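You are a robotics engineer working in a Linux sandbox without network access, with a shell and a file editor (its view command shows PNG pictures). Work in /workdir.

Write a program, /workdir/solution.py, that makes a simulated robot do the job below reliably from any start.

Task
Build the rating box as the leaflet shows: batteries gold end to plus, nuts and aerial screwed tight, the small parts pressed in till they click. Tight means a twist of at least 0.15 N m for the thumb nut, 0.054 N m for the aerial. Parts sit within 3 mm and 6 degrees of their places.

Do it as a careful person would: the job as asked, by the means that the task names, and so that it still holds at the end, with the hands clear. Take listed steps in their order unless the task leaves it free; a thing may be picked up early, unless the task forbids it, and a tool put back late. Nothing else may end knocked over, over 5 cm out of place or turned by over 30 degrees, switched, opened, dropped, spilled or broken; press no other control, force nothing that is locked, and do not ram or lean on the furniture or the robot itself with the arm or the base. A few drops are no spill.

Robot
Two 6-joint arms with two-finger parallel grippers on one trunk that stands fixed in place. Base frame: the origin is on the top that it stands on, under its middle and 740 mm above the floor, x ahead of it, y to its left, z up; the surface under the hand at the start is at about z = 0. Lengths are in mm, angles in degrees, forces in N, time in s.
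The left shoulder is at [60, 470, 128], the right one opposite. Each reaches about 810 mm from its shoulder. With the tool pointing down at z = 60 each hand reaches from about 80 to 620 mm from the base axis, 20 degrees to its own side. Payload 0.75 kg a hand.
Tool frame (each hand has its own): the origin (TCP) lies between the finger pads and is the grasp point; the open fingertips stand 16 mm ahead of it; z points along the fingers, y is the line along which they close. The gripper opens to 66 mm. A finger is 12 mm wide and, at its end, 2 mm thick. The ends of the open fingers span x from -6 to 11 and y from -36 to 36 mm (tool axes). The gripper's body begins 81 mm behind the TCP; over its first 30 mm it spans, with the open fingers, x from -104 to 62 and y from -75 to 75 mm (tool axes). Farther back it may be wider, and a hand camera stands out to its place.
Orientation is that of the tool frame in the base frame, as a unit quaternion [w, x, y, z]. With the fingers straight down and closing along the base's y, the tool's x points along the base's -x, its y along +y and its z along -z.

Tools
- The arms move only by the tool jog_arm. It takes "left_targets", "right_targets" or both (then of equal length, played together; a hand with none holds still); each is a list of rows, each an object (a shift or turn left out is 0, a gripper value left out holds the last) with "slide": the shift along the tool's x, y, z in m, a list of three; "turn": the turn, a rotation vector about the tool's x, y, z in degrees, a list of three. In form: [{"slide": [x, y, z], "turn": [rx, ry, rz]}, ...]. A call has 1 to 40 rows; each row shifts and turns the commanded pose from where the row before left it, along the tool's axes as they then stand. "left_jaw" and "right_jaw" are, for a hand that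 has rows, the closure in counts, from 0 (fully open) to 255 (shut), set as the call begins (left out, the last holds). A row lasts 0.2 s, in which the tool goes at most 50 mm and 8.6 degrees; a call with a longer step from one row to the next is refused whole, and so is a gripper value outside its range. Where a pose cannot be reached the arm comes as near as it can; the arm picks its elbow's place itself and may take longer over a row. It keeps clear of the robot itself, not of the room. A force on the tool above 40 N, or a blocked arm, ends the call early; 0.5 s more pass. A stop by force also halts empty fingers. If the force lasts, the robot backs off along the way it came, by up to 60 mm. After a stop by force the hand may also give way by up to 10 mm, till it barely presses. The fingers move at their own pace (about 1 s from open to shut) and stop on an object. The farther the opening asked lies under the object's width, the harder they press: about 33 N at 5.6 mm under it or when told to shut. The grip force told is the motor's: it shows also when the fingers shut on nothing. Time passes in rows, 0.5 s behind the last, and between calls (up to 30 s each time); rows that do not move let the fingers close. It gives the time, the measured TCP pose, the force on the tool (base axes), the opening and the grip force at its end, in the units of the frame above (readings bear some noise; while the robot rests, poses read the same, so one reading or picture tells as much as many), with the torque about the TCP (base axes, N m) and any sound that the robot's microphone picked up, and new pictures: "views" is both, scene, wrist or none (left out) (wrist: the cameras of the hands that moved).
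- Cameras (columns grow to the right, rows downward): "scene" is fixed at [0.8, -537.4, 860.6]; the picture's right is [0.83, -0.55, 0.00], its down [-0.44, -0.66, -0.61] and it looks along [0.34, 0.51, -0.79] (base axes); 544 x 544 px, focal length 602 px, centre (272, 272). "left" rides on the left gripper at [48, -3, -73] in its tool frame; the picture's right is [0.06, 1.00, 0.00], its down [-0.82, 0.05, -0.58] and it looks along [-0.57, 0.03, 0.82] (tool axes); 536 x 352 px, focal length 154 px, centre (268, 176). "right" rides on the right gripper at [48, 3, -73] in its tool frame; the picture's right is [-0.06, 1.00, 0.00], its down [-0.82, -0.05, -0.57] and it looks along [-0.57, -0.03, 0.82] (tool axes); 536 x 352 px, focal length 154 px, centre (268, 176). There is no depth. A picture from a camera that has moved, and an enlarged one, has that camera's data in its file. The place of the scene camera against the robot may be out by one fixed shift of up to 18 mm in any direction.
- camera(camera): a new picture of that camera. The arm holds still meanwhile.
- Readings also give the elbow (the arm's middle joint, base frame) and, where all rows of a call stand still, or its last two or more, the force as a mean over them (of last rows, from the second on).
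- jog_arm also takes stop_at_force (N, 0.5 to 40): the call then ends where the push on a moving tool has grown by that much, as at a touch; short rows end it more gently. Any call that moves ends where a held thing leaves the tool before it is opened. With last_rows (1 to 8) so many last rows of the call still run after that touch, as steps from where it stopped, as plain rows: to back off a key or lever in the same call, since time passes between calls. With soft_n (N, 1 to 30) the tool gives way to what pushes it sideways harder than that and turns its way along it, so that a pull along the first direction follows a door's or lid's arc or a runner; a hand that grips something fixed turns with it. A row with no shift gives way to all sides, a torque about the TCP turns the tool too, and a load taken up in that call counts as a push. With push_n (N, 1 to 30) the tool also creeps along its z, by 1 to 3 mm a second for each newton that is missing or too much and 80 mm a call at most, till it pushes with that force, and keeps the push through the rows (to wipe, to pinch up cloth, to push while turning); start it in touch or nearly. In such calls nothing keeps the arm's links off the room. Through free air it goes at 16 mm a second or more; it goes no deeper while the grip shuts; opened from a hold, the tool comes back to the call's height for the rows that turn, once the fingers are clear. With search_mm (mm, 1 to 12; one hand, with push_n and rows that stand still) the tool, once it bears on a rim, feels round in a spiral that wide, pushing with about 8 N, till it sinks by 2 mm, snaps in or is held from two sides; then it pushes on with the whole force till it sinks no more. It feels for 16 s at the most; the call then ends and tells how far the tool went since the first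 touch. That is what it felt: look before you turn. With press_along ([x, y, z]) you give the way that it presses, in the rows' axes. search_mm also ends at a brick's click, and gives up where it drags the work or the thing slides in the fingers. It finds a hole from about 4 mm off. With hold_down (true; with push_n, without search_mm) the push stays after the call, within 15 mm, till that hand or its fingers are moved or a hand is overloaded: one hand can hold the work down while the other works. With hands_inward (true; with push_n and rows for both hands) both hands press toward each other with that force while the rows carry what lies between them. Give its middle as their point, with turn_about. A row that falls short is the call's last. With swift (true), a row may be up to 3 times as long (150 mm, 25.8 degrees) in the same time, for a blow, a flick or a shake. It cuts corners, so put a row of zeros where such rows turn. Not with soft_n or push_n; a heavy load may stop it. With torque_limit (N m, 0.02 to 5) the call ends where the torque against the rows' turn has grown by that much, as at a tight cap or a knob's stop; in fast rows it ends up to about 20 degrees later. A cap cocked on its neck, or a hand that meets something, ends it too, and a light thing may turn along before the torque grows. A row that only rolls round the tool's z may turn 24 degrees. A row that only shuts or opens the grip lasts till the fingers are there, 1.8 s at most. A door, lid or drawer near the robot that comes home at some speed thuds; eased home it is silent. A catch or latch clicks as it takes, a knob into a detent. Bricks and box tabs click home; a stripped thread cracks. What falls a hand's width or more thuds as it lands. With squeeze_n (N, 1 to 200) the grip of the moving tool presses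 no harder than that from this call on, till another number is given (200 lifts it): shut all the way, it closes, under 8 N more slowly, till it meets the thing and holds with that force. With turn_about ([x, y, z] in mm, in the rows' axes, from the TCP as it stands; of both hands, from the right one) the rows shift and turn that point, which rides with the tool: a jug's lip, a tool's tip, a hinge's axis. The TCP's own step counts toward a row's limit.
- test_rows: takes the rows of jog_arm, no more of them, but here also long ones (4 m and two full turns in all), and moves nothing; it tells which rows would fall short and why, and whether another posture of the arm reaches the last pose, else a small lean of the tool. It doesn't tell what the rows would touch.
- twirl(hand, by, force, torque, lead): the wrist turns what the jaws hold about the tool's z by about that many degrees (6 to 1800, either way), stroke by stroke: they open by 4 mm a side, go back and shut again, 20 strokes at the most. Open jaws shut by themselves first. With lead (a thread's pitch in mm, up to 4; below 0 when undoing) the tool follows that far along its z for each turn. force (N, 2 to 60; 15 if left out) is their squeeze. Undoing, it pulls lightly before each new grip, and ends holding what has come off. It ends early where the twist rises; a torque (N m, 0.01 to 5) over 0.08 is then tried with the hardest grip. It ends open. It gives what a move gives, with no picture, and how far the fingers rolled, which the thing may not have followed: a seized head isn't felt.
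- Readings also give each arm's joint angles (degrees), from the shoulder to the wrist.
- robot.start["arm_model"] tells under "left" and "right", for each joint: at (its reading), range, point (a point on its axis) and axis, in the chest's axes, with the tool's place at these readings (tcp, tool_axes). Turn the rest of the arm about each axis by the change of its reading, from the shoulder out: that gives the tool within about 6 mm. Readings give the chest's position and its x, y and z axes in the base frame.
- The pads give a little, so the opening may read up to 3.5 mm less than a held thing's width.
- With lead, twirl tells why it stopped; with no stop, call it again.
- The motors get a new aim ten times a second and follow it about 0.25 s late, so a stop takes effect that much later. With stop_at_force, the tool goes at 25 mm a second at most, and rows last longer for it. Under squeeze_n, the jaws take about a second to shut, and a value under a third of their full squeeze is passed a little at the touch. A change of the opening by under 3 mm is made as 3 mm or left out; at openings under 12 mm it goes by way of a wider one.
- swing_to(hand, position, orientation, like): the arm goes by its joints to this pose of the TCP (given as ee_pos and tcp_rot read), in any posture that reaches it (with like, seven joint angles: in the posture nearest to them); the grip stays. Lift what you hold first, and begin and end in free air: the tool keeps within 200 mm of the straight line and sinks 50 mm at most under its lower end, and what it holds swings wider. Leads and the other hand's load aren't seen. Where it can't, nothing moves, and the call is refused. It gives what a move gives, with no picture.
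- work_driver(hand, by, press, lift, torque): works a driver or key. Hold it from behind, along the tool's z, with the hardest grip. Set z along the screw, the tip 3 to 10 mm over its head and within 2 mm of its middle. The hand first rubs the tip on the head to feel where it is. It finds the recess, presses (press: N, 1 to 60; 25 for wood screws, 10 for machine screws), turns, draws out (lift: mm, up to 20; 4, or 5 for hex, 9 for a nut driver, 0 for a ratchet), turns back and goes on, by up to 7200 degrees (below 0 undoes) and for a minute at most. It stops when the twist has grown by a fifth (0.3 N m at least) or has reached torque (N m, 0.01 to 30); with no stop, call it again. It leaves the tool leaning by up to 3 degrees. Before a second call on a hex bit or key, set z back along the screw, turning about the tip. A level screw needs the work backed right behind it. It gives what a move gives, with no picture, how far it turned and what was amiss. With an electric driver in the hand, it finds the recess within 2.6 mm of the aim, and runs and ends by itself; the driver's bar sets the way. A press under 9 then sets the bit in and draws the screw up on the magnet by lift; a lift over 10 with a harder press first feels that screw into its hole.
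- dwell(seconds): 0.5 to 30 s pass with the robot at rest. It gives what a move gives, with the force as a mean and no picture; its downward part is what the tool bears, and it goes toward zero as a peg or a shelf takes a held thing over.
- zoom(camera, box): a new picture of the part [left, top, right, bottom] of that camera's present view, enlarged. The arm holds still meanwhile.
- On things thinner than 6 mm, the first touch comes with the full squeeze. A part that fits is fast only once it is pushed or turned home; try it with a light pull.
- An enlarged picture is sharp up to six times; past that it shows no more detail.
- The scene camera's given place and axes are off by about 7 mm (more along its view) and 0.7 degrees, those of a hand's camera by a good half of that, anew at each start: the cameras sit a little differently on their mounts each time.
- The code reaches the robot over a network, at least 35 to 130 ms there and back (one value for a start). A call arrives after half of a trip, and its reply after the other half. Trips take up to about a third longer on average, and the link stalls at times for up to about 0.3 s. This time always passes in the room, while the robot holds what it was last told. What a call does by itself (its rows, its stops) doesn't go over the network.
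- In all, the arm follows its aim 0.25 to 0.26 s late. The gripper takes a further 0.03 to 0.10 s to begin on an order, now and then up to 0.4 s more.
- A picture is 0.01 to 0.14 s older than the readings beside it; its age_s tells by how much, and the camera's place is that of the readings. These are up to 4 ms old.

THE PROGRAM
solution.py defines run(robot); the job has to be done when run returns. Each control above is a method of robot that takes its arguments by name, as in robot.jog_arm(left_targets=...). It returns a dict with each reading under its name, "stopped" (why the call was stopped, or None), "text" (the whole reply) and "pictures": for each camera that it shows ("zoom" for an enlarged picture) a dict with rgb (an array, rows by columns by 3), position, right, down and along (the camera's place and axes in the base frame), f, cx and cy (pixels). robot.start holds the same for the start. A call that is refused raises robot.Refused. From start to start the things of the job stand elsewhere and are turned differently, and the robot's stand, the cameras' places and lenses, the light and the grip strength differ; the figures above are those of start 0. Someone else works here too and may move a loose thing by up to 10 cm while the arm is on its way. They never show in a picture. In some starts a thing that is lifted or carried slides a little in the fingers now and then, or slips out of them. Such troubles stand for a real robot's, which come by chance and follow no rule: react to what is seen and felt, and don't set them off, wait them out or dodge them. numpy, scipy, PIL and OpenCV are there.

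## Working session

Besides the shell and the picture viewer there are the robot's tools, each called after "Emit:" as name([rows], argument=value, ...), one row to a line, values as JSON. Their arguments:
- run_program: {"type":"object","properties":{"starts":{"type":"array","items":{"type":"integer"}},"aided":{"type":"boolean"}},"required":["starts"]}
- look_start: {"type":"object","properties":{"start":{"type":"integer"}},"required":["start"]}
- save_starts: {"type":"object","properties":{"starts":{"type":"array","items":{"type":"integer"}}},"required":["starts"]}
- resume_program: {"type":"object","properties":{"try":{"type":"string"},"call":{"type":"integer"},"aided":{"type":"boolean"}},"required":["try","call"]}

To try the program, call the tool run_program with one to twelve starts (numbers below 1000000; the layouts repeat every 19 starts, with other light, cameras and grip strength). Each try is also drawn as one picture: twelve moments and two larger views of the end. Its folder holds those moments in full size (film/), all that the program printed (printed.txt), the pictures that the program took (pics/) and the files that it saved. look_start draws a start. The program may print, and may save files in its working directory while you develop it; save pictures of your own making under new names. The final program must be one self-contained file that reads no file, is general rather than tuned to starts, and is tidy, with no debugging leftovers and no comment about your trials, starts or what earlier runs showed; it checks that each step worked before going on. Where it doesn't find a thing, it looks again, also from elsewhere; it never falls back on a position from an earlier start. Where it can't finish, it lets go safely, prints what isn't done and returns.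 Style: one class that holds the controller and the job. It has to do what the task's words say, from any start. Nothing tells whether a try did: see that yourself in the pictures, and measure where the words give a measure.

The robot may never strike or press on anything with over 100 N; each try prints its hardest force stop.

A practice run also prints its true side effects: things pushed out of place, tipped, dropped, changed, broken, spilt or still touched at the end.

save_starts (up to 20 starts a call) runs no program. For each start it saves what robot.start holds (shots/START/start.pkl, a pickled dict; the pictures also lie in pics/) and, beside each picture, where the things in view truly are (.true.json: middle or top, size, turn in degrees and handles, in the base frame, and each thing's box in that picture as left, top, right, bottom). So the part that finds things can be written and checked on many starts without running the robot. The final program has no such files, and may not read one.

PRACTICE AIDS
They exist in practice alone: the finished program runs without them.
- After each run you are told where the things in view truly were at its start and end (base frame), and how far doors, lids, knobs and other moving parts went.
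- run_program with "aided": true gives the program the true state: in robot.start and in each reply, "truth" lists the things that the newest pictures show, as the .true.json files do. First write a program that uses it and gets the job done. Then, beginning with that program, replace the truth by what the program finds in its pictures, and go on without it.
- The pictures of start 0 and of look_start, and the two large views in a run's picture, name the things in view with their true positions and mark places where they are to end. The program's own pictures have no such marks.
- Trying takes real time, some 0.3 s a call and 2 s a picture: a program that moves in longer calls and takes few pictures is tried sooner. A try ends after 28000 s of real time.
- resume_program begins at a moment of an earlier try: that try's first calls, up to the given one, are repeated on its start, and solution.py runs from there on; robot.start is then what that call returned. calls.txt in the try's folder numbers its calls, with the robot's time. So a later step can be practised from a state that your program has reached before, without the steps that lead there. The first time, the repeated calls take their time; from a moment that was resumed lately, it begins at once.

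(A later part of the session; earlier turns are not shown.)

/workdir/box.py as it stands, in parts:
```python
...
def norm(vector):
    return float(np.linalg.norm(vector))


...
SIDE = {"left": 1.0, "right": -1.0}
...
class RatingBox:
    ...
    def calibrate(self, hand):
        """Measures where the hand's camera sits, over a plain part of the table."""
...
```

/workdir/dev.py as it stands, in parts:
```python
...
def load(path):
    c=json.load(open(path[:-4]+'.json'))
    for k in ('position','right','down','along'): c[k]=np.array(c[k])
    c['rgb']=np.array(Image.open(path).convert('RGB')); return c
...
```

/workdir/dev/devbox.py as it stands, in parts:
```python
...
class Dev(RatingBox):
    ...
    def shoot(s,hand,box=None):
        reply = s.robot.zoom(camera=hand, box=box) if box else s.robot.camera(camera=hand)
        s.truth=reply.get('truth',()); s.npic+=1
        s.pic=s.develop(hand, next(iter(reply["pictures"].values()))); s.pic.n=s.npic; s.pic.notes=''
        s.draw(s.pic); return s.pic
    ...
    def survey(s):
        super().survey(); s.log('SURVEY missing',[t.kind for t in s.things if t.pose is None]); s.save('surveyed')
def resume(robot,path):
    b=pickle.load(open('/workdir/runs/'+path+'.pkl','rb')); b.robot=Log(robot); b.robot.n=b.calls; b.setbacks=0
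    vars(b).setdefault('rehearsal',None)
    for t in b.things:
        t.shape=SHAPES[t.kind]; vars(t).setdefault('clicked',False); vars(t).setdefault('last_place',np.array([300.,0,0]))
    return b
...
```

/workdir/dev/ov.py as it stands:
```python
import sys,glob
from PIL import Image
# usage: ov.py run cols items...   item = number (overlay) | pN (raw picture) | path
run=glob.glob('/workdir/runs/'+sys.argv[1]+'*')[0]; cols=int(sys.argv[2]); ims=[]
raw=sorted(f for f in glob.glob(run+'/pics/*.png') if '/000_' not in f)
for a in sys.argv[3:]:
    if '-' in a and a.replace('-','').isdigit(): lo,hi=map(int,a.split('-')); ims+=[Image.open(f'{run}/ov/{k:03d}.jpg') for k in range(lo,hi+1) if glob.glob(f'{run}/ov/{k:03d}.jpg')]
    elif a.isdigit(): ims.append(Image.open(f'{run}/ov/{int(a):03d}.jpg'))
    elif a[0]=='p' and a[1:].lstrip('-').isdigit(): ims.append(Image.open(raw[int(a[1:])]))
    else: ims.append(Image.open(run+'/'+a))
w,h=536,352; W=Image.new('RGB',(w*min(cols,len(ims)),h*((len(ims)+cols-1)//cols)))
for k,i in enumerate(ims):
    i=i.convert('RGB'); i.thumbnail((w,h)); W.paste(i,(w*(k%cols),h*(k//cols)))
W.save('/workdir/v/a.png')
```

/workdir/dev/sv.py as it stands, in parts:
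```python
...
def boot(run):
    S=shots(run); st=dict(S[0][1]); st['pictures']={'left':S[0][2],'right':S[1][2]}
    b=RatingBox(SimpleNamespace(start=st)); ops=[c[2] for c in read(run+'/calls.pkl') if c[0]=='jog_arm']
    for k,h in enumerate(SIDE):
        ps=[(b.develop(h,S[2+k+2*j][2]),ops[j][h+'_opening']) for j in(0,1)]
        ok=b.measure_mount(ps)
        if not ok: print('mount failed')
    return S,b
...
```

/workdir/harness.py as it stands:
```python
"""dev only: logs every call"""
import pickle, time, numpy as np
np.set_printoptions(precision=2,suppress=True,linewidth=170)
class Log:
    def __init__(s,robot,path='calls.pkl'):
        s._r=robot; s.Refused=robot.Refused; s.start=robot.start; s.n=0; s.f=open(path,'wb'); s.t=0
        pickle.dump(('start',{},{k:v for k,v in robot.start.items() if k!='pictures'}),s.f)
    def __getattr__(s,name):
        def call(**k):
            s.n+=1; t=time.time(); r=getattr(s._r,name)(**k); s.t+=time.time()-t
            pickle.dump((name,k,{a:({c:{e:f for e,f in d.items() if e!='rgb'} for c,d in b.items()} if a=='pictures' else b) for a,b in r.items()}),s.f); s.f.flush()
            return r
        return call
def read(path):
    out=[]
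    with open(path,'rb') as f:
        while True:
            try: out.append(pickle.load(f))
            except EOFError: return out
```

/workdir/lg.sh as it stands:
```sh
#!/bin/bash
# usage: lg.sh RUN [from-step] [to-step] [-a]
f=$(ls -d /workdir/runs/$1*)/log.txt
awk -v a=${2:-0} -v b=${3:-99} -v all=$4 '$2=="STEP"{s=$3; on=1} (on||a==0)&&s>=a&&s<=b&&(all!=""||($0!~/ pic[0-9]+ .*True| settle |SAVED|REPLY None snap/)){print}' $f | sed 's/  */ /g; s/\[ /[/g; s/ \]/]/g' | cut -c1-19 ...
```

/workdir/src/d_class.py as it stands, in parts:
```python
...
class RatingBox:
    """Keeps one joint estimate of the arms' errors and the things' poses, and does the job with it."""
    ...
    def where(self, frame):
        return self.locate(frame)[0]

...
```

Emit:
run_program(starts=[2,0], aided=true)

```text
start 2: the program ran to its end; ended at 314 s after 135 calls; force stops 0; side effects: none; picture: runs/041_start2/film.png
truly, at the start (base frame, mm): rating box chassis middle [296.0, 46.0, 33.0], turned 90.0 degrees; circuit board middle [232.0, 347.0, 22.0], turned -108.0 degrees; rating box hood middle [393.0, 8.0, 28.0], turned 89.0 degrees; battery middle [373.0, 258.0, 15.0], turned -94.0 degrees; battery middle [423.0, 255.0, 15.0], turned -94.0 degrees; radio module middle [356.0, 328.0, 8.0], turned 180.0 degrees; buzzer middle [468.0, 161.0, 8.0], turned 106.0 degrees; thumb nut middle [134.0, -181.0, 9.0], turned -107.0 degrees; thumb nut middle [282.0, -194.0, 9.0], turned -138.0 degrees; red push button middle [337.0, -233.0, 12.0], turned 146.0 degrees; orange push button middle [92.0, -297.0, 12.0], turned 159.0 degrees; yellow push button middle [410.0, -228.0, 12.0], turned 18.0 degrees; green push button middle [196.0, 2.0,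 12.0], turned -51.0 degrees; blue push button middle [503.0, -268.0, 12.0], turned 147.0 degrees; volume knob middle [312.0, -350.0, 9.0], turned 124.0 degrees; lamp lens middle [226.0, -312.0, 10.0], turned 95.0 degrees
truly, at the end (base frame, mm): rating box chassis middle [296.0, 46.0, 33.0], turned 90.0 degrees; circuit board middle [288.0, 104.0, 26.0], turned 89.0 degrees; rating box hood middle [393.0, 8.0, 28.0], turned 89.0 degrees; battery middle [295.0, -62.0, 22.0], turned 90.0 degrees; battery middle [295.0, 2.0, 21.0], turned 89.0 degrees; radio module middle [356.0, 328.0, 8.0], turned 180.0 degrees; buzzer middle [468.0, 161.0, 8.0], turned 106.0 degrees; thumb nut middle [134.0, -181.0, 9.0], turned -107.0 degrees; thumb nut middle [282.0, -194.0, 9.0], turned -138.0 degrees; red push button middle [337.0, -233.0, 12.0], turned 146.0 degrees; orange push button middle [92.0, -297.0, 12.0], turned 159.0 degrees; yellow push button middle [410.0, -228.0, 12.0], turned 18.0 degrees; green push button middle [196.0, 2.0, 12.0], turned -51.0 degrees; blue push button middle [503.0, -268.0, 12.0], turned 147.0 degrees; volume knob middle [312.0, -350.0, 9.0], turned 124.0 degrees; lamp lens middle [226.0, -312.0, 10.0], turned 95.0 degrees
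board: the board does not sit right
board: no hand can bring the board to its place
board: no hand can bring the board to its place
board: no hand can bring the board to its place
board: no hand can bring the board to its place
board: no hand can bring the board to its place
board: no hand can bring the board to its place

start 0: the program ran to its end; ended at 329 s after 172 calls; force stops 1, the hardest at 43 N; side effects: none; picture: runs/041_start0/film.png
truly, at the start (base frame, mm): rating box chassis middle [363.0, 20.0, 33.0], turned -83.0 degrees; circuit board middle [309.0, 278.0, 22.0], turned -78.0 degrees; rating box hood middle [491.0, 26.0, 28.0], turned -88.0 degrees; battery middle [385.0, 309.0, 15.0], turned -77.0 degrees; battery middle [434.0, 320.0, 15.0], turned -77.0 degrees; radio module middle [129.0, 310.0, 8.0], turned -27.0 degrees; buzzer middle [198.0, 73.0, 8.0], turned -68.0 degrees; thumb nut middle [132.0, 98.0, 9.0], turned 162.0 degrees; thumb nut middle [186.0, 240.0, 9.0], turned -13.0 degrees; red push button middle [260.0, -108.0, 12.0], turned -95.0 degrees; orange push button middle [515.0, -377.0, 12.0], turned 170.0 degrees; yellow push button middle [415.0, -296.0, 12.0], turned 139.0 degrees; green push button middle [222.0, -285.0, 12.0], turned 146.0 degrees; blue push button middle [436.0, -383.0, 12.0], turned 160.0 degrees; volume knob middle [228.0, -176.0, 9.0], turned -62.0 degrees; lamp lens middle [249.0, 43.0, 10.0], turned -14.0 degrees
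truly, at the end (base frame, mm): rating box chassis middle [363.0, 20.0, 33.0], turned -83.0 degrees; circuit board middle [370.0, -39.0, 24.0], turned -83.0 degrees; rating box hood middle [491.0, 26.0, 28.0], turned -88.0 degrees; battery middle [349.0, 127.0, 21.0], turned -83.0 degrees; battery middle [357.0, 64.0, 21.0], turned -82.0 degrees; radio module middle [367.0, -15.0, 31.0], turned 98.0 degrees; buzzer middle [123.0, 23.0, 7.0], turned -73.0 degrees; thumb nut middle [132.0, 98.0, 9.0], turned 162.0 degrees; red push button middle [260.0, -108.0, 12.0], turned -95.0 degrees; orange push button middle [515.0, -377.0, 12.0], turned 170.0 degrees; yellow push button middle [415.0, -296.0, 12.0], turned 139.0 degrees; green push button middle [222.0, -285.0, 12.0], turned 146.0 degrees; blue push button middle [436.0, -383.0, 12.0], turned 160.0 degrees; volume knob middle [228.0, -176.0, 9.0], turned -62.0 degrees; lamp lens middle [249.0, 43.0, 10.0], turned -14.0 degrees; aerial middle [143.0, -105.0, 42.0], turned -147.0 degrees
battery: the battery is not where it was
buzzer: the buzzer is not where it was
buzzer: the fingers missed the buzzer
buzzer: no hand can bring the buzzer to its place
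buzzer: no hand can bring the buzzer to its place
buzzer: no hand can bring the buzzer to its place
buzzer: no hand can bring the buzzer to its place
```

```bash
cd /workdir; ./lg.sh 041_start2
```

```text
36 SURVEY missing []
36 STEP 0 battery
36 PLAN battery left cost 2.2 final True from [381. 253. 15.] to [303. -69. 21.] pitch 10 0s
52 CLASP battery open 12.8 pad [4.2 0. 11.6]
61 HOVER off [0.3 0.5 13.8] lean 0.1 pad [4.5 -0.1 12.2] q [65. 47. 51. 2. 74. -27.]
62 PUSH 5 off [-1.1 1.5 0.5] lean 0.5 F [-2.5 1.8 5.6] open 12.8 
63 PUSH 10 off [-1.3 1.8 -3.6] lean 0.6 F [-1.6 4.8 12.7] open 12.8 click
66 INSPECT off [-0.1 0.8 -0.6] lean 0.9 pic 21
67 TRUE chassis [296.0, 46.0] 90.0 | battery [-108. 1. 22.] yaw 0 tilt 9
67 STEP 1 battery
67 PLAN battery left cost 1.4 final True from [432. 250. 15.] to [304. -6. 21.] pitch 0 0s
79 CLASP battery open 12.8 pad [3.4 0. 9.3]
89 HOVER off [-0.5 -0.4 13.9] lean 0.2 pad [3.7 0.2 8.9] q [64. 41. 64. -2. 76. -28.]
90 PUSH 5 off [-0.2 -0.3 4.9] lean 0.0 F [-1.1 0.9 6.2] open 12.8 
91 PUSH 10 off [-0.2 -0.5 2.1] lean 0.1 F [-1.8 1.4 11.3] open 12.8 click
94 INSPECT off [-0.4 0.2 1.3] lean 0.9 pic 26
95 TRUE chassis [296.0, 46.0] 90.0 | battery [-44. 0. 21.] yaw -1 tilt 10 | battery [-108. 1. 22.] yaw 0 tilt 10
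95 STEP 2 board
95 PLAN board left cost 1.4 final True from [240. 343. 18.] to [305. 99. 20.] pitch 0 0s
108 CLASP board open 40.8 pad [3.4 -0. 10.4]
116 HOVER off [0.2 -0.4 10.5] lean 0.2 pad [3.5 0. 10.1] q [58. 24. 94. -1. 62. -34.]
117 PUSH 5 off [-0.5 -0.5 7.] lean 0.2 F [1.3 -1.4 3.7] open 40.8 
122 HOVER off [0.9 0.4 9.7] lean 0.1 pad [3.5 0.1 10.1] q [58. 23. 95. -0. 61. -34.]
123 PUSH 5 off [1.1 -0.1 6.8] lean 0.2 F [-0.3 -0.5 3.1] open 40.8 
127 HOVER off [-0.3 0.1 9.2] lean 0.3 pad [3.5 0.1 10.] q [58. 23. 95. -0. 60. -35.]
128 PUSH 5 off [-1.1 -0.4 6.9] lean 0.4 F [-0.4 -1.5 3.3] open 40.8 
129 PUSH 8 search off [2. 11. 2.9] lean 0.6 F [-4.3 5. 12.2] open 40.8 since the first touch: [-11.4, 3.1, -4.2]
132 pic33 board False score 0.57 share 0.49 moved [0. -0. 0. -0. 0. 0.]
132 INSPECT off [-0.3 10. 3.3] lean 27.4 pic 33
132 SETBACK RuntimeError: the board does not sit right ['secure']
133 SETBACK RuntimeError: no hand can bring the board to its place ['plan']
134 SETBACK RuntimeError: no hand can bring the board to its place ['plan']
134 SETBACK RuntimeError: no hand can bring the board to its place ['plan']
134 SETBACK RuntimeError: no hand can bring the board to its place ['plan']
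134 SETBACK RuntimeError: no hand can bring the board to its place ['plan']
134 SETBACK RuntimeError: no hand can bring the board to its place ['plan']
134 CRASH Traceback (most recent call last):
 File "/workdir/box.py", line 1766, in install
 self.advance(thing, base, seat)
 ~~~~~~~~~~~~^^^^^^^^^^^^^^^^^^^
 File "/workdir/box.py", line 1732, in advance
 move = self.plan(thing, self.where(base) @ seat)
 File "/workdir/dev/devbox.py", line 57, in plan
 t=time.time(); m=super().plan(thing,*a,**k); G=m.goal
 ~~~~~~~~~~~~^^^^^^^^^^^^^^
 File "/workdir/box.py", line 1429, in plan
 raise RuntimeError(f"no hand can bring the {thing.kind} to its place")
RuntimeError: no hand can bring the board to its place

During handling of the above exception, another exception occurred:

Traceback (most recent call last):
 File "/workdir/dev/devbox.py", line 104, in go
 else: b.run()
 ~~~~~^^
 File "/workdir/box.py", line 1779, in run
 self.install(kind, getattr(self, base), seat)
 ~~~~~~~~~~~~^^^^^^^^^^^^^^^^^^^^^^^^^^^^^^^^^
 File "/workdir/dev/devbox.py", line 79, in install
 s.log(f'STEP {i} {kind}'); super().install(kind,base,seat); s.log('TRUE',tell(s,kind)); s.save(f'done{i}')
 ~~~~~~~~~~~~~~~^^^^^^^^^^^^^^^^
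 File "/workdir/box.py", line 1769, in install
 self.back_off()
 ~~~~~~~~~~~~~^^
 File "/workdir/dev/devbox.py", line 73, in back_off
 if s.setbacks>s.patience: raise SystemError('too many setbacks')
 ^^^^^^^^^^^^^^^^^^^^^^^^^^^^^^^^^^^^^^
SystemError: too many setbacks

134 END 2 fitted, setbacks 7 pics 33
135 FINAL chassis [296.0, 46.0] 90.0 | knob [-396. -16. 9.] yaw 34 tilt 0 | nut [-240. 14. 9.] yaw 132 tilt 0 | battery [-44. 1. 21.] yaw -1 tilt 11 | battery [-108. 1. 22.] yaw 0 tilt 11 | 
```

```bash
cd /workdir; sed -i 's/except Exception: b.log(.CRASH.,traceback.format_exc())/except SystemError: pass\n    except Exception: b.log("CRASH",traceback.format_exc()[-700:])/' dev/devbox.py; ./lg.sh 041_start2 2 2 -a | head -32; ./lg.sh 041_start0 | head -60;  python dev/ov.py 041_start2 3 28-33
```

```text
95 STEP 2 board
95 PLAN board left cost 1.4 final True from [240. 343. 18.] to [305. 99. 20.] pitch 0 0s
97 pic27 board True score 0.96 share 0.98 moved [1.2 -1.5 1.1 0.4 -0.3 -0.3]
98 settle 1 [-1. -0.4 -0.2] [-0.2 -0.3 -0.3]
99 pic28 board True score 0.96 share 0.96 moved [0.3 -0.3 0.3 0.1 -0. 0.1]
105 settle 6 [0.1 -0.7 0.8] [-0.1 -0. -0.3]
108 CLASP board open 40.8 pad [3.4 -0. 10.4]
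111 pic29 board True score 0.94 share 0.89 moved [0. 0. 0.1 0. -0.2 0.]
111 pic29 chassis True score 0.86 share 1.00 moved [-3.1 -1.6 -0.8 -0.3 0.7 0.4]
112 settle 1 [1.5 0.3 -0.9] [-0.2 -0.1 0.1]
113 pic30 board True score 0.91 share 0.89 moved [0. 0. 0.1 0.1 -0.2 0.]
113 pic30 chassis True score 0.83 share 0.97 moved [0.2 -2.6 1. -0.6 -0. 0.2]
116 settle 3 [0.4 0.2 1.] [-0. -0.1 -0.2]
116 HOVER off [0.2 -0.4 10.5] lean 0.2 pad [3.5 0. 10.1] q [58. 24. 94. -1. 62. -34.]
117 PUSH 5 off [-0.5 -0.5 7.] lean 0.2 F [1.3 -1.4 3.7] open 40.8 
119 pic31 board True score 0.91 share 0.90 moved [0. 0. 0.1 0.6 -0. 0.]
119 pic31 chassis True score 0.87 share 0.98 moved [-0.1 -0.6 0. -0.1 0. 0.1]
122 settle 3 [-0.3 0.5 0.2] [-0.1 0.1 0.1]
122 HOVER off [0.9 0.4 9.7] lean 0.1 pad [3.5 0.1 10.1] q [58. 23. 95. -0. 61. -34.]
123 PUSH 5 off [1.1 -0.1 6.8] lean 0.2 F [-0.3 -0.5 3.1] open 40.8 
125 pic32 board True score 0.91 share 0.89 moved [-0. 0. 0. 0.6 0.1 0.]
125 pic32 chassis True score 0.90 share 0.97 moved [-0.1 -0.2 -0. -0.1 0. 0.]
127 settle 2 [0.3 -0.2 -0.3] [-0.2 -0.3 -0.]
127 HOVER off [-0.3 0.1 9.2] lean 0.3 pad [3.5 0.1 10.] q [58. 23. 95. -0. 60. -35.]
128 PUSH 5 off [-1.1 -0.4 6.9] lean 0.4 F [-0.4 -1.5 3.3] open 40.8 
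129 PUSH 8 search off [2. 11. 2.9] lean 0.6 F [-4.3 5. 12.2] open 40.8 since the first touch: [-11.4, 3.1, -4.2]
132 pic33 chassis True score 0.87 share 0.90 moved [-0.1 3.3 -0.9 0.3 0.1 -0.1]
132 pic33 board False score 0.57 share 0.49 moved [0. -0. 0. -0. 0. 0.]
132 pic33 board True score 0.89 share 0.95 moved [-7.2 -0.4 7.8 3.8 28.5 -0.1]
132 INSPECT off [-0.3 10. 3.3] lean 27.4 pic 33
132 SETBACK RuntimeError: the board does not sit right ['secure']
133 SETBACK RuntimeError: no hand can bring the board to its place ['plan']
36 SURVEY missing []
36 STEP 0 battery
36 PLAN battery left cost 2.8 final True from [394. 312. 15.] to [361. 128. 21.] pitch 0 0s
44 CLASP battery open 12.8 pad [2.7 0. 12.4]
51 HOVER off [0. -0.2 14.] lean 0.3 pad [2.6 -0. 12.3] q [49. 27. 87. -0. 70. -34.]
52 PUSH 5 off [-0. 0.1 3.9] lean 0.2 F [-1. 0.2 7.] open 12.8 
53 PUSH 10 off [0.2 0.4 -0.1] lean 0.1 F [-3.5 2.6 9.4] open 12.8 click
56 INSPECT off [-0.3 0.2 -1.] lean 2.1 pic 21
57 TRUE chassis [363.0, 20.0] -83.0 | battery [-108. -1. 21.] yaw 0 tilt 11
57 STEP 1 battery
57 PLAN battery left cost 1.3 final True from [394. 312. 15.] to [368. 65. 21.] pitch 0 0s
59 pic22 battery False score 0.00 share 0.00 moved [0. 0. 0. -0. -0. -0.]
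60 pic23 battery False score 0.00 share 0.00 moved [0. -0. 0. 0. 0. 0.]
60 SETBACK RuntimeError: the battery is not where it was ['pick', 'close_look']
67 PLAN battery left cost 1.3 final True from [445. 325. 15.] to [368. 65. 21.] pitch 0 0s
75 CLASP battery open 12.8 pad [2.6 0. 12.]
84 HOVER off [-0.1 0.3 15.] lean 0.2 pad [2.8 0.1 12.9] q [53. 36. 71. 1. 76. -30.]
85 PUSH 5 off [-0.4 0.2 5.5] lean 0.2 F [-2.4 3.2 7.] open 12.8 
86 PUSH 10 off [-0.6 0.4 0.8] lean 0.2 F [-4.3 4. 13.2] open 12.8 click
89 INSPECT off [-0.4 0.2 -1.] lean 1.4 pic 31
90 TRUE chassis [363.0, 20.0] -83.0 | battery [-44. -1. 21.] yaw 1 tilt 11 | battery [-108. -1. 21.] yaw 0 tilt 11
90 STEP 2 board
90 PLAN board left cost 2.5 final True from [317. 281. 18.] to [380. -38. 20.] pitch 20 0s
99 CLASP board open 40.6 pad [2.3 0. 10.5]
106 HOVER off [0.3 -0.2 10.2] lean 0.3 pad [2.5 0. 10.4] q [55. 43. 62. 12. 61. -34.]
107 PUSH 5 off [0.9 0.3 0.3] lean 0.5 F [-2.8 3.1 6.8] open 40.6 
110 INSPECT off [-0. 0.5 0.6] lean 0.3 pic 36
111 TRUE chassis [363.0, 20.0] -83.0 | board [60. -0. 24.] yaw 0 tilt 0
111 STEP 3 radio
111 PLAN radio left cost 2.7 final True from [137. 313. -0.] to [376. -13. 22.] pitch 10 0s
118 CLASP radio open 20.8 pad [2.8 0. 10.9]
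128 HOVER off [0.4 0.5 10.2] lean 0.2 pad [2.9 0.2 11.] q [55. 45. 55. 5. 75. 152.]
129 PUSH 5 off [1.4 0.3 4.2] lean 0.6 F [-0.7 0.2 5.5] open 20.8 
132 HOVER off [-0.4 -0.2 10.] lean 0.2 pad [2.8 0.2 11.1] q [55. 44. 55. 5. 75. 152.]
133 PUSH 5 off [1.3 -0. 3.6] lean 0.5 F [-2.1 1.6 6.2] open 20.8 
138 HOVER off [-1.3 -0.3 9.8] lean 0.1 pad [2.9 0.3 11.1] q [55. 44. 55. 5. 76. 152.]
139 PUSH 5 off [-0. 0.1 4.1] lean 0.4 F [-2.4 2.1 5.1] open 20.8 
140 REPLY stopped in row 2 (left hand): it sank and bears again, or is held from two sides; the commanded pose is now the measured one snap 
140 PUSH 8 search off [0.7 -0.2 -0.3] lean 1.0 F [-1.1 0.9 -1.] open 20.8 click since the first touch: [-0.5, -0.3, -4.3]
143 INSPECT off [0.2 -0.3 -2.] lean 2.1 pic 43
144 TRUE chassis [363.0, 20.0] -83.0 | radio [35. -0. 31.] yaw -179 tilt 0
144 STEP 4 buzzer
144 PLAN buzzer right cost 2.8 final True from [205. 75. -0.] to [383. -65. 23.] pitch 10 0s
147 pic44 buzzer False score 0.00 share 0.00 moved [0. 0. -0. -0. 0. -0.]
148 pic45 buzzer False score 0.00 share 0.00 moved [0. 0. -0. -0. 0. -0.]
148 SETBACK RuntimeError: the buzzer is not where it was ['pick', 'close_look']
156 PLAN buzzer left cost 6.6 final False from [131. 24. 15.] to None pitch 0 0s
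167 REPLY stopped in row 1 (left hand): the force on the tool passed its limit at 43 N (the readings are from after the stop); the commanded pose is now the measured one None 
168 SETBACK RuntimeError: the fingers missed the buzzer ['pick', 'clasp']
169 SETBACK RuntimeError: no hand can bring the buzzer to its place ['plan']
170 SETBACK RuntimeError: no hand can bring the buzzer to its place ['plan']
171 SETBACK RuntimeError: no hand can bring the buzzer to its place ['plan']
171 SETBACK RuntimeError: no hand can bring the buzzer to its place ['plan']
171 CRASH Traceback (most recent call last):
 File "/workdir/box.py", line 1766, in install
 self.advance(thing, base, seat)
 ~~~~~~~~~~~~^^^^^^^^^^^^^^^^^^^
 File "/workdir/box.py", line 1732, in advance
 move = self.plan(thing, self.where(base) @ seat)
 File "/workdir/dev/devbox.py", line 57, in plan
```

View /workdir/v/a.png

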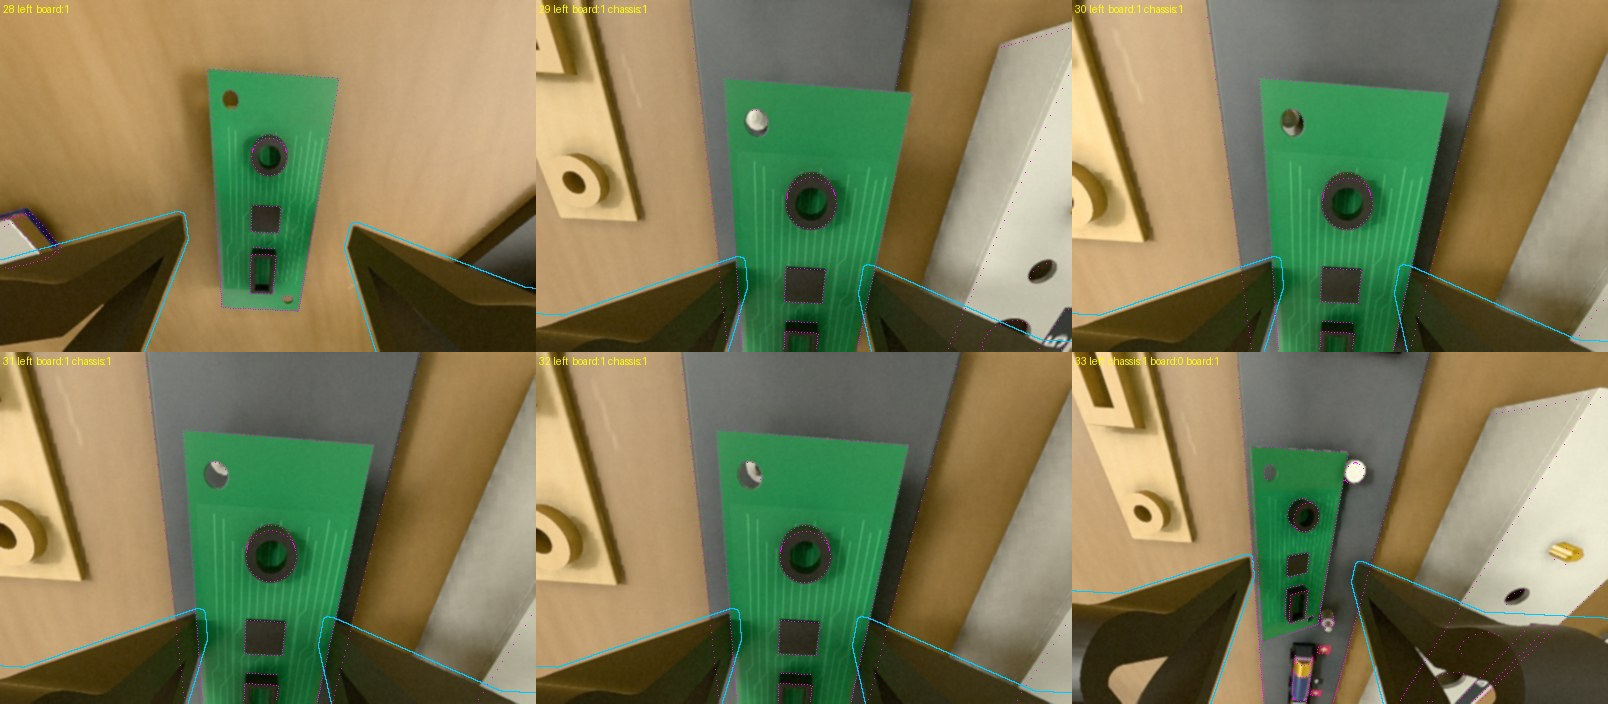

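```bash
cd /workdir; grep -n "battery" runs/041_start0/log.txt | head -12; ./lg.sh 041_start0 4 4 -a | sed -n 5,22p; python dev/ov.py 041_start0 3 5-8 46-50
```

```text
15:36  pic6 battery True score 0.78 share 0.94 moved [-1.1  1.4 -1.9 -0.7  0.  -1.2]
17:36  pic7 battery True score 0.83 share 0.90 moved [-10.8  -6.6  -1.3  -0.8  -0.    0. ]
18:36  pic7 battery True score 0.83 share 0.90 moved [-11.   -6.8  -0.8  -0.8  -0.1   0.2]
51:36 STEP 0 battery
52:36 PLAN battery left cost 2.8 final True from [394. 312.  15.] to [361. 128.  21.] pitch 0 0s
53:38  pic17 battery True score 0.85 share 0.89 moved [ 0.7 -1.2 -0.1 -0.4 -0.1  0.6]
55:40  pic18 battery True score 0.85 share 0.92 moved [ 0.4 -0.2  0.1 -0.3 -0.1 -0.3]
57:44 CLASP battery open 12.8 pad [ 2.7  0.  12.4]
58:47  pic19 battery True score 0.80 share 0.89 moved [ 0.  -0.1  0.  -0.3 -0.  -0.1]
61:49  pic20 battery True score 0.78 share 0.92 moved [-0.   0.   0.  -0.2 -0.   0.3]
69:56  pic21 battery True score 0.79 share 0.92 moved [ 0.2  0.8 -0.7 -2.1 -0.2  0.5]
71:57 TRUE chassis [363.0, 20.0] -83.0 | battery [-108.   -1.   21.] yaw 0 tilt 11
148 SETBACK RuntimeError: the buzzer is not where it was ['pick', 'close_look']
154 pic47 chassis True score 0.88 share 0.94 moved [0.6 0.9 -0.2 0.2 -0.1 0.]
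156 pic48 chassis True score 0.87 share 0.94 moved [1.1 -0.2 0.7 -0.1 -0. -0.1]
156 pic46 buzzer True score 0.91 share 0.69 moved [0. -0.3 0.3 -0.2 -0. -0.1]
156 PLAN buzzer left cost 6.6 final False from [131. 24. 15.] to None pitch 0 0s
158 pic49 buzzer True score 0.83 share 0.57 moved [3.7 -3.2 -3.6 0.3 -0.2 7.4]
159 settle 1 [0.3 -0.9 0.6] [-0.2 -0. 0.1]
160 pic50 buzzer True score 0.85 share 0.67 moved [1. 1.5 -0.2 0. -0.2 -0.1]
162 settle 2 [-0.2 -0.2 -0.6] [-0. -0. -0.1]
167 REPLY stopped in row 1 (left hand): the force on the tool passed its limit at 43 N (the readings are from after the stop); the commanded pose is now the measured one None 
168 SETBACK RuntimeError: the fingers missed the buzzer ['pick', 'clasp']
169 SETBACK RuntimeError: no hand can bring the buzzer to its place ['plan']
170 SETBACK RuntimeError: no hand can bring the buzzer to its place ['plan']
171 SETBACK RuntimeError: no hand can bring the buzzer to its place ['plan']
171 SETBACK RuntimeError: no hand can bring the buzzer to its place ['plan']
171 CRASH Traceback (most recent call last):
 File "/workdir/box.py", line 1766, in install
 self.advance(thing, base, seat)
```

View /workdir/v/a.png

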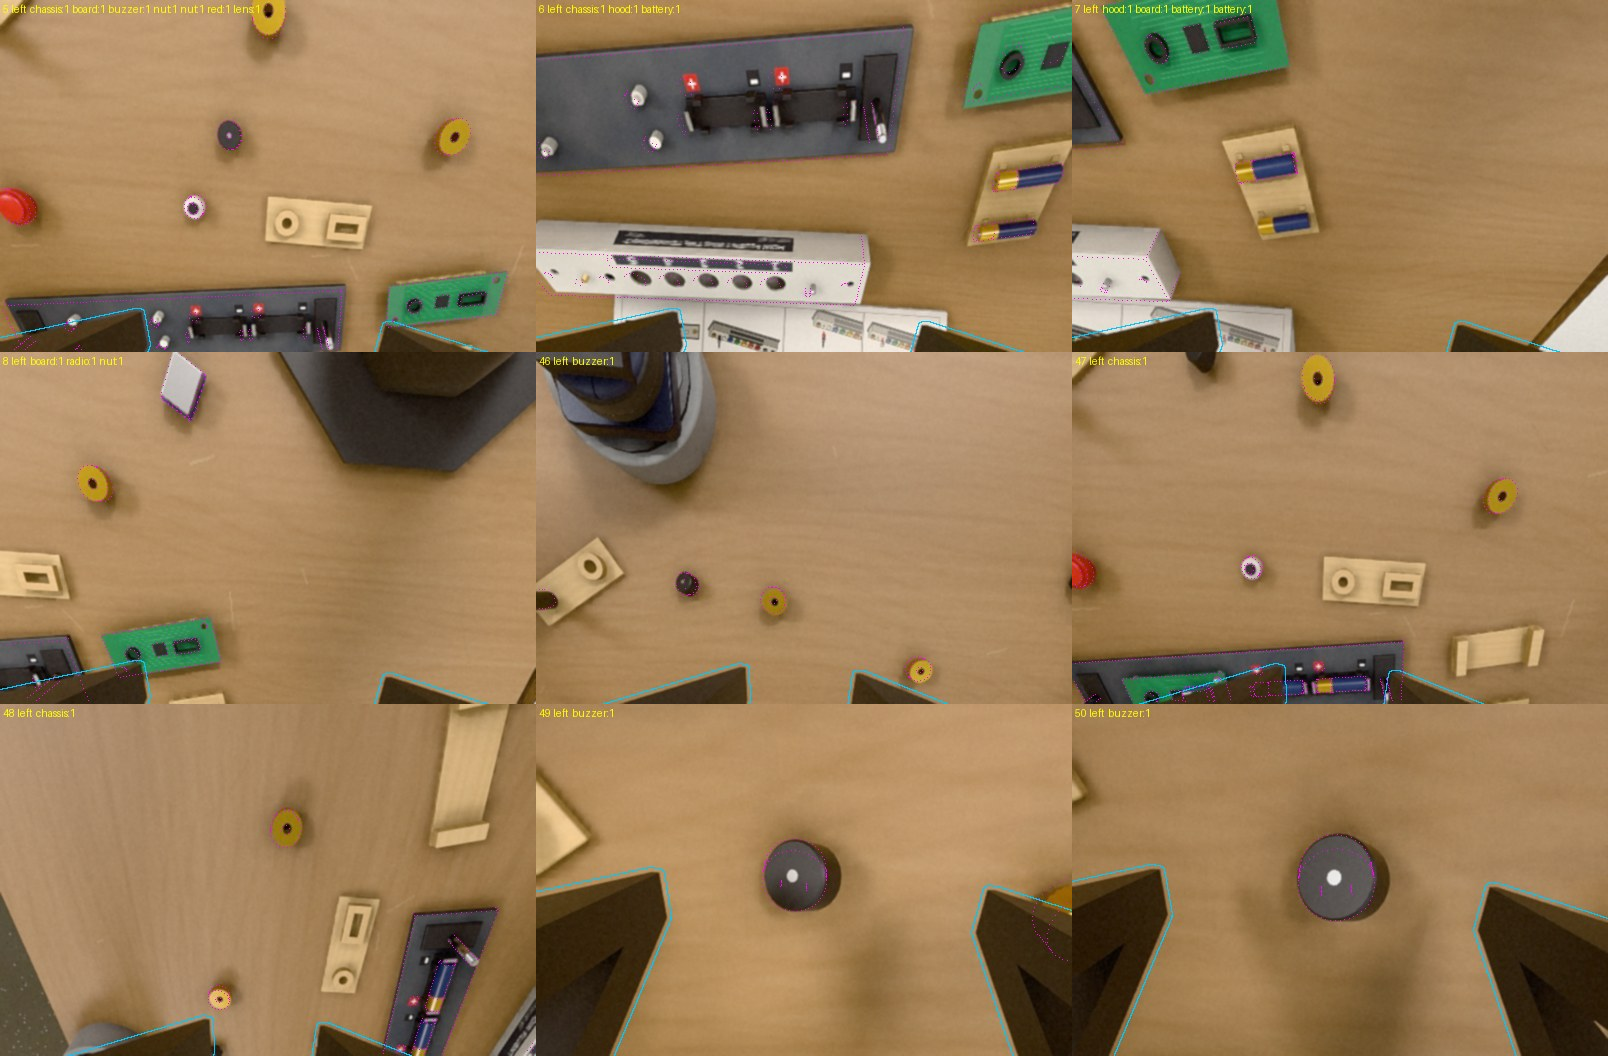

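```bash
cd /workdir; cat > dev/replay.py <<'E'
import sys; sys.path[:0]=['/workdir/dev']
from devbox import *
import harness, glob, json
class Replay:
    """plays a recorded whole run back; stops where the record ends"""
    class Refused(Exception): pass
    def __init__(s,run,skip=0):
        run=glob.glob('/workdir/runs/'+run+'*')[0]; s.L=harness.read(run+'/calls.pkl'); s.n=0; s.k=0
        s.pics=[p for p in sorted(glob.glob(run+'/pics/*.png')) if '/000_' not in p]
        s.start=dict(s.L[0][2]); s.start['pictures']={}
        for c in ('left','right'):
            f=f'{run}/pics/000_{c}'
            if os.path.exists(f+'.png'):
                d=json.load(open(f+'.json')); d['rgb']=np.array(Image.open(f+'.png').convert('RGB')); s.start['pictures'][c]=d
        while s.n<skip: s.next()
    def next(s):
        s.n+=1; name,k,r=s.L[s.n]
        for c,d in r.get('pictures',{}).items(): d['rgb']=np.array(Image.open(s.pics[s.k]).convert('RGB')); s.k+=1
        return r
    def __getattr__(s,name):
        def call(**k):
            if s.n+1>=len(s.L) or s.L[s.n+1][0]!=name: raise SystemError(f'replay parts at {s.n}: {name}')
            return s.next()
        return call
def moves(run):
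    L=harness.read(glob.glob('/workdir/runs/'+run+'*')[0]+'/calls.pkl'); seen={}
    for n,(name,k,r) in enumerate(L):
        for t in r.get('truth',[]):
            if t['name'] in('battery','thumb nut'): continue
            o=seen.get(t['name'])
            if o and t['centre'][2]<30 and o[1]['centre'][2]<30 and (norm(np.subtract(t['centre'],o[1]['centre']))>5 or abs(t['tilt']-o[1]['tilt'])>8): print(t['name'],'calls',o[0],n,o[1]['centre'],o[1]['yaw'],o[1]['tilt'],'->',t['centre'],t['yaw'],t['tilt'])
            seen[t['name']]=n,t
E
mkdir -p /tmp/rp; cd /tmp/rp; cat > /tmp/c.py <<'E'
import sys; sys.path[:0]=['/workdir/dev']
from replay import *
moves('041_start0'); moves('041_start2')
b=Dev(Replay('041_start0')); b.keep=False
put=b.put
def p(th,par,pl,dev):
    if th.kind=='battery' and dev[0]<100: print('put',pl[:3,3],pl[:3,2])
    put(th,par,pl,dev)
b.put=p
sp=b.spot
def spot(pic,th,*a):
    r=sp(pic,th,*a)
    if th.kind=='battery': print(pic.n,[(round(s,2),x[:2,3].round().tolist()) for s,x in r])
    return r
b.spot=spot
for h in SIDE: b.calibrate(h)
RatingBox.survey(b)
E
python /tmp/c.py 2>&1 | tail -22; cat /workdir/runs/041_start0/pics/000_left.json | head -c 300
```

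```text
buzzer calls 145 146 [198.0, 73.0, 8.0] -68.0 0 -> [155.0, 44.0, 8.0] -67.0 30
buzzer calls 147 148 [152.0, 42.0, 7.0] -66.0 37 -> [130.0, 26.0, 7.0] -70.0 37
buzzer calls 148 149 [130.0, 26.0, 7.0] -70.0 37 -> [123.0, 21.0, 7.0] -72.0 37
circuit board calls 129 130 [285.0, 104.0, 27.0] 89.0 4 -> [288.0, 104.0, 26.0] 89.0 30
Traceback (most recent call last):
  File "/tmp/c.py", line 16, in <module>
    for h in SIDE: b.calibrate(h)
                   ~~~~~~~~~~~^^^
  File "/workdir/box.py", line 1213, in calibrate
    if self.measure_mount(pictures):
       ~~~~~~~~~~~~~~~~~~^^^^^^^^^^
  File "/workdir/box.py", line 935, in measure_mount
    self.put(camera, camera.parent, shifted(camera.pose, *shifts[contrast.argmax()]), MOUNT_ERROR)
    ~~~~~~~~^^^^^^^^^^^^^^^^^^^^^^^^^^^^^^^^^^^^^^^^^^^^^^^^^^^^^^^^^^^^^^^^^^^^^^^^^^^^^^^^^^^^^^
  File "/tmp/c.py", line 7, in p
    if th.kind=='battery' and dev[0]<100: print('put',pl[:3,3],pl[:3,2])
       ^^^^^^^
AttributeError: 'types.SimpleNamespace' object has no attribute 'kind'
{"position": [282.2, 125.2, 285.7], "right": [-0.0529, 0.9984, 0.0184], "down": [0.8247, 0.0332, 0.5647], "along": [0.5632, 0.045, -0.8251], "f": 153.5, "cx": 268.0, "cy": 176.0, "age_s": 0.028}
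```

```bash
cd /tmp/rp; sed -i "s/if th.kind=='battery' and dev/if getattr(th,'kind',0)=='battery' and dev/; /^moves/d" /tmp/c.py; python /tmp/c.py 2>&1 | tail -18; grep battery log.txt | tail -5
```

```text
5 []
6 [(np.float64(0.81), [393.0, 312.0]), (np.float64(0.76), [442.0, 323.0]), (np.float64(0.67), [388.0, 331.0])]
7 [(np.float64(0.85), [394.0, 311.0]), (np.float64(0.84), [442.0, 323.0]), (np.float64(0.66), [439.0, 338.0]), (np.float64(0.63), [390.0, 327.0])]
8 []
9 []
10 []
11 []
12 [(np.float64(0.63), [441.0, -384.0]), (np.float64(0.61), [432.0, -377.0]), (np.float64(0.57), [428.0, -373.0])]
13 []
14 []
15 []
16 []
put [394.1  311.17  15.  ] [ 0.23 -0.97  0.  ]
put [442.2  322.86  15.  ] [ 0.22 -0.97  0.  ]
36  pic6 battery True score 0.78 share 0.94 moved [-1.1  1.4 -1.9 -0.7  0.  -1.2]
36  pic7 battery True score 0.83 share 0.90 moved [-10.8  -6.6  -1.3  -0.8  -0.    0. ]
36  pic7 battery True score 0.83 share 0.90 moved [-11.   -6.8  -0.8  -0.8  -0.1   0.2]
```

```bash
cd /tmp/rp; cat >> /tmp/c.py <<'E'
print([b.where(t)[:3,3] for t in b.things if t.kind=='battery'])
for f in ('surveyed','done0'):
    c=pickle.load(open(f'/workdir/runs/041_start0/{f}.pkl','rb')); print([c.where(t)[:3,3] for t in c.things if t.kind=='battery'])
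E
python /tmp/c.py 2>&1 | tail -3; sed -n 12,20p /workdir/runs/041_start0/log.txt
```

```text
[array([393.66, 312.36,  14.84]), array([393.63, 312.32,  14.61])]
[array([393.66, 312.36,  14.84]), array([393.63, 312.32,  14.61])]
[array([393.85, 312.33,  14.85]), array([359.88, 128.87,  20.98])]
36  pic5 nut True score 0.92 share 0.94 moved [-2.5  2.9 -0.1  0.   0.   0.5]
36  pic5 red True score 0.89 share 0.91 moved [-3.1  2.2 -0.3  0.1 -0.  -0. ]
36  pic5 lens True score 0.88 share 0.88 moved [-3.  2.  0. -0. -0. -0.]
36  pic6 battery True score 0.78 share 0.94 moved [-1.1  1.4 -1.9 -0.7  0.  -1.2]
36  pic7 board True score 0.95 share 0.97 moved [ 3.2  0.7 -0.2  0.3 -0.4  0.1]
36  pic7 battery True score 0.83 share 0.90 moved [-10.8  -6.6  -1.3  -0.8  -0.    0. ]
36  pic7 battery True score 0.83 share 0.90 moved [-11.   -6.8  -0.8  -0.8  -0.1   0.2]
36  pic8 board True score 0.91 share 0.94 moved [ 0.  -1.7  0.4 -0.1 -0.1  0. ]
36  pic8 radio True score 0.78 share 0.91 moved [ 1.4  1.8 -0.2  0.  -0.1 -0.2]
```

```bash
cd /tmp/rp; python - <<'E'
s=open('/tmp/c.py').read()
s=s.replace("for h in SIDE: b.cal","""tr=b.track
B=[t for t in b.things if t.kind=='battery']
def track(pic,th,*a):
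    r=tr(pic,th,*a)
    if r and B[1].pose is not None and pic.n<9: print(pic.n,th.kind,[b.where(t)[:3,3] for t in B],np.sqrt(np.diag(b.covariance[B[1].slot,B[1].slot])))
    return r
b.track=track
for h in SIDE: b.cal""")
open('/tmp/c.py','w').write(s)
E
python /tmp/c.py 2>&1 | tail -17 | head -14
```

```text
put [442.2  322.86  15.  ] [ 0.22 -0.97  0.  ]
5 board [array([394.1 , 311.17,  15.  ]), array([442.2 , 322.86,  15.  ])] [12.  12.   1.   0.7  0.7  5. ]
5 buzzer [array([394.1 , 311.17,  15.  ]), array([442.2 , 322.86,  15.  ])] [12.  12.   1.   0.7  0.7  5. ]
5 nut [array([394.1 , 311.17,  15.  ]), array([442.2 , 322.86,  15.  ])] [12.  12.   1.   0.7  0.7  5. ]
5 nut [array([394.1 , 311.17,  15.  ]), array([442.2 , 322.86,  15.  ])] [12.  12.   1.   0.7  0.7  5. ]
5 red [array([394.1 , 311.17,  15.  ]), array([442.2 , 322.86,  15.  ])] [12.  12.   1.   0.7  0.7  5. ]
5 lens [array([394.1 , 311.17,  15.  ]), array([442.2 , 322.86,  15.  ])] [12.  12.   1.   0.7  0.7  5. ]
6 battery [array([393.79, 315.37,  14.9 ]), array([442.2 , 322.86,  15.  ])] [12.  12.   1.   0.7  0.7  5. ]
7 board [array([403.89, 317.12,  15.03]), array([405.53, 318.32,  14.83])] [12.  12.   1.   0.7  0.7  5. ]
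7 battery [array([394.26, 311.68,  14.79]), array([405.53, 318.32,  14.83])] [12.  12.   1.   0.7  0.7  5. ]
7 battery [array([395.36, 312.45,  14.83]), array([395.32, 312.42,  14.62])] [3.35 3.28 0.98 0.64 0.7  0.86]
8 board [array([394.79, 312.03,  14.82]), array([394.75, 312.  ,  14.61])] [3.28 3.21 0.98 0.64 0.7  0.85]
8 radio [array([394.28, 311.87,  14.81]), array([394.23, 311.84,  14.61])] [3.17 3.15 0.98 0.64 0.7  0.85]
8 nut [array([394.32, 312.32,  14.8 ]), array([394.27, 312.28,  14.6 ])] [3.16 3.06 0.98 0.64 0.7  0.85]
```

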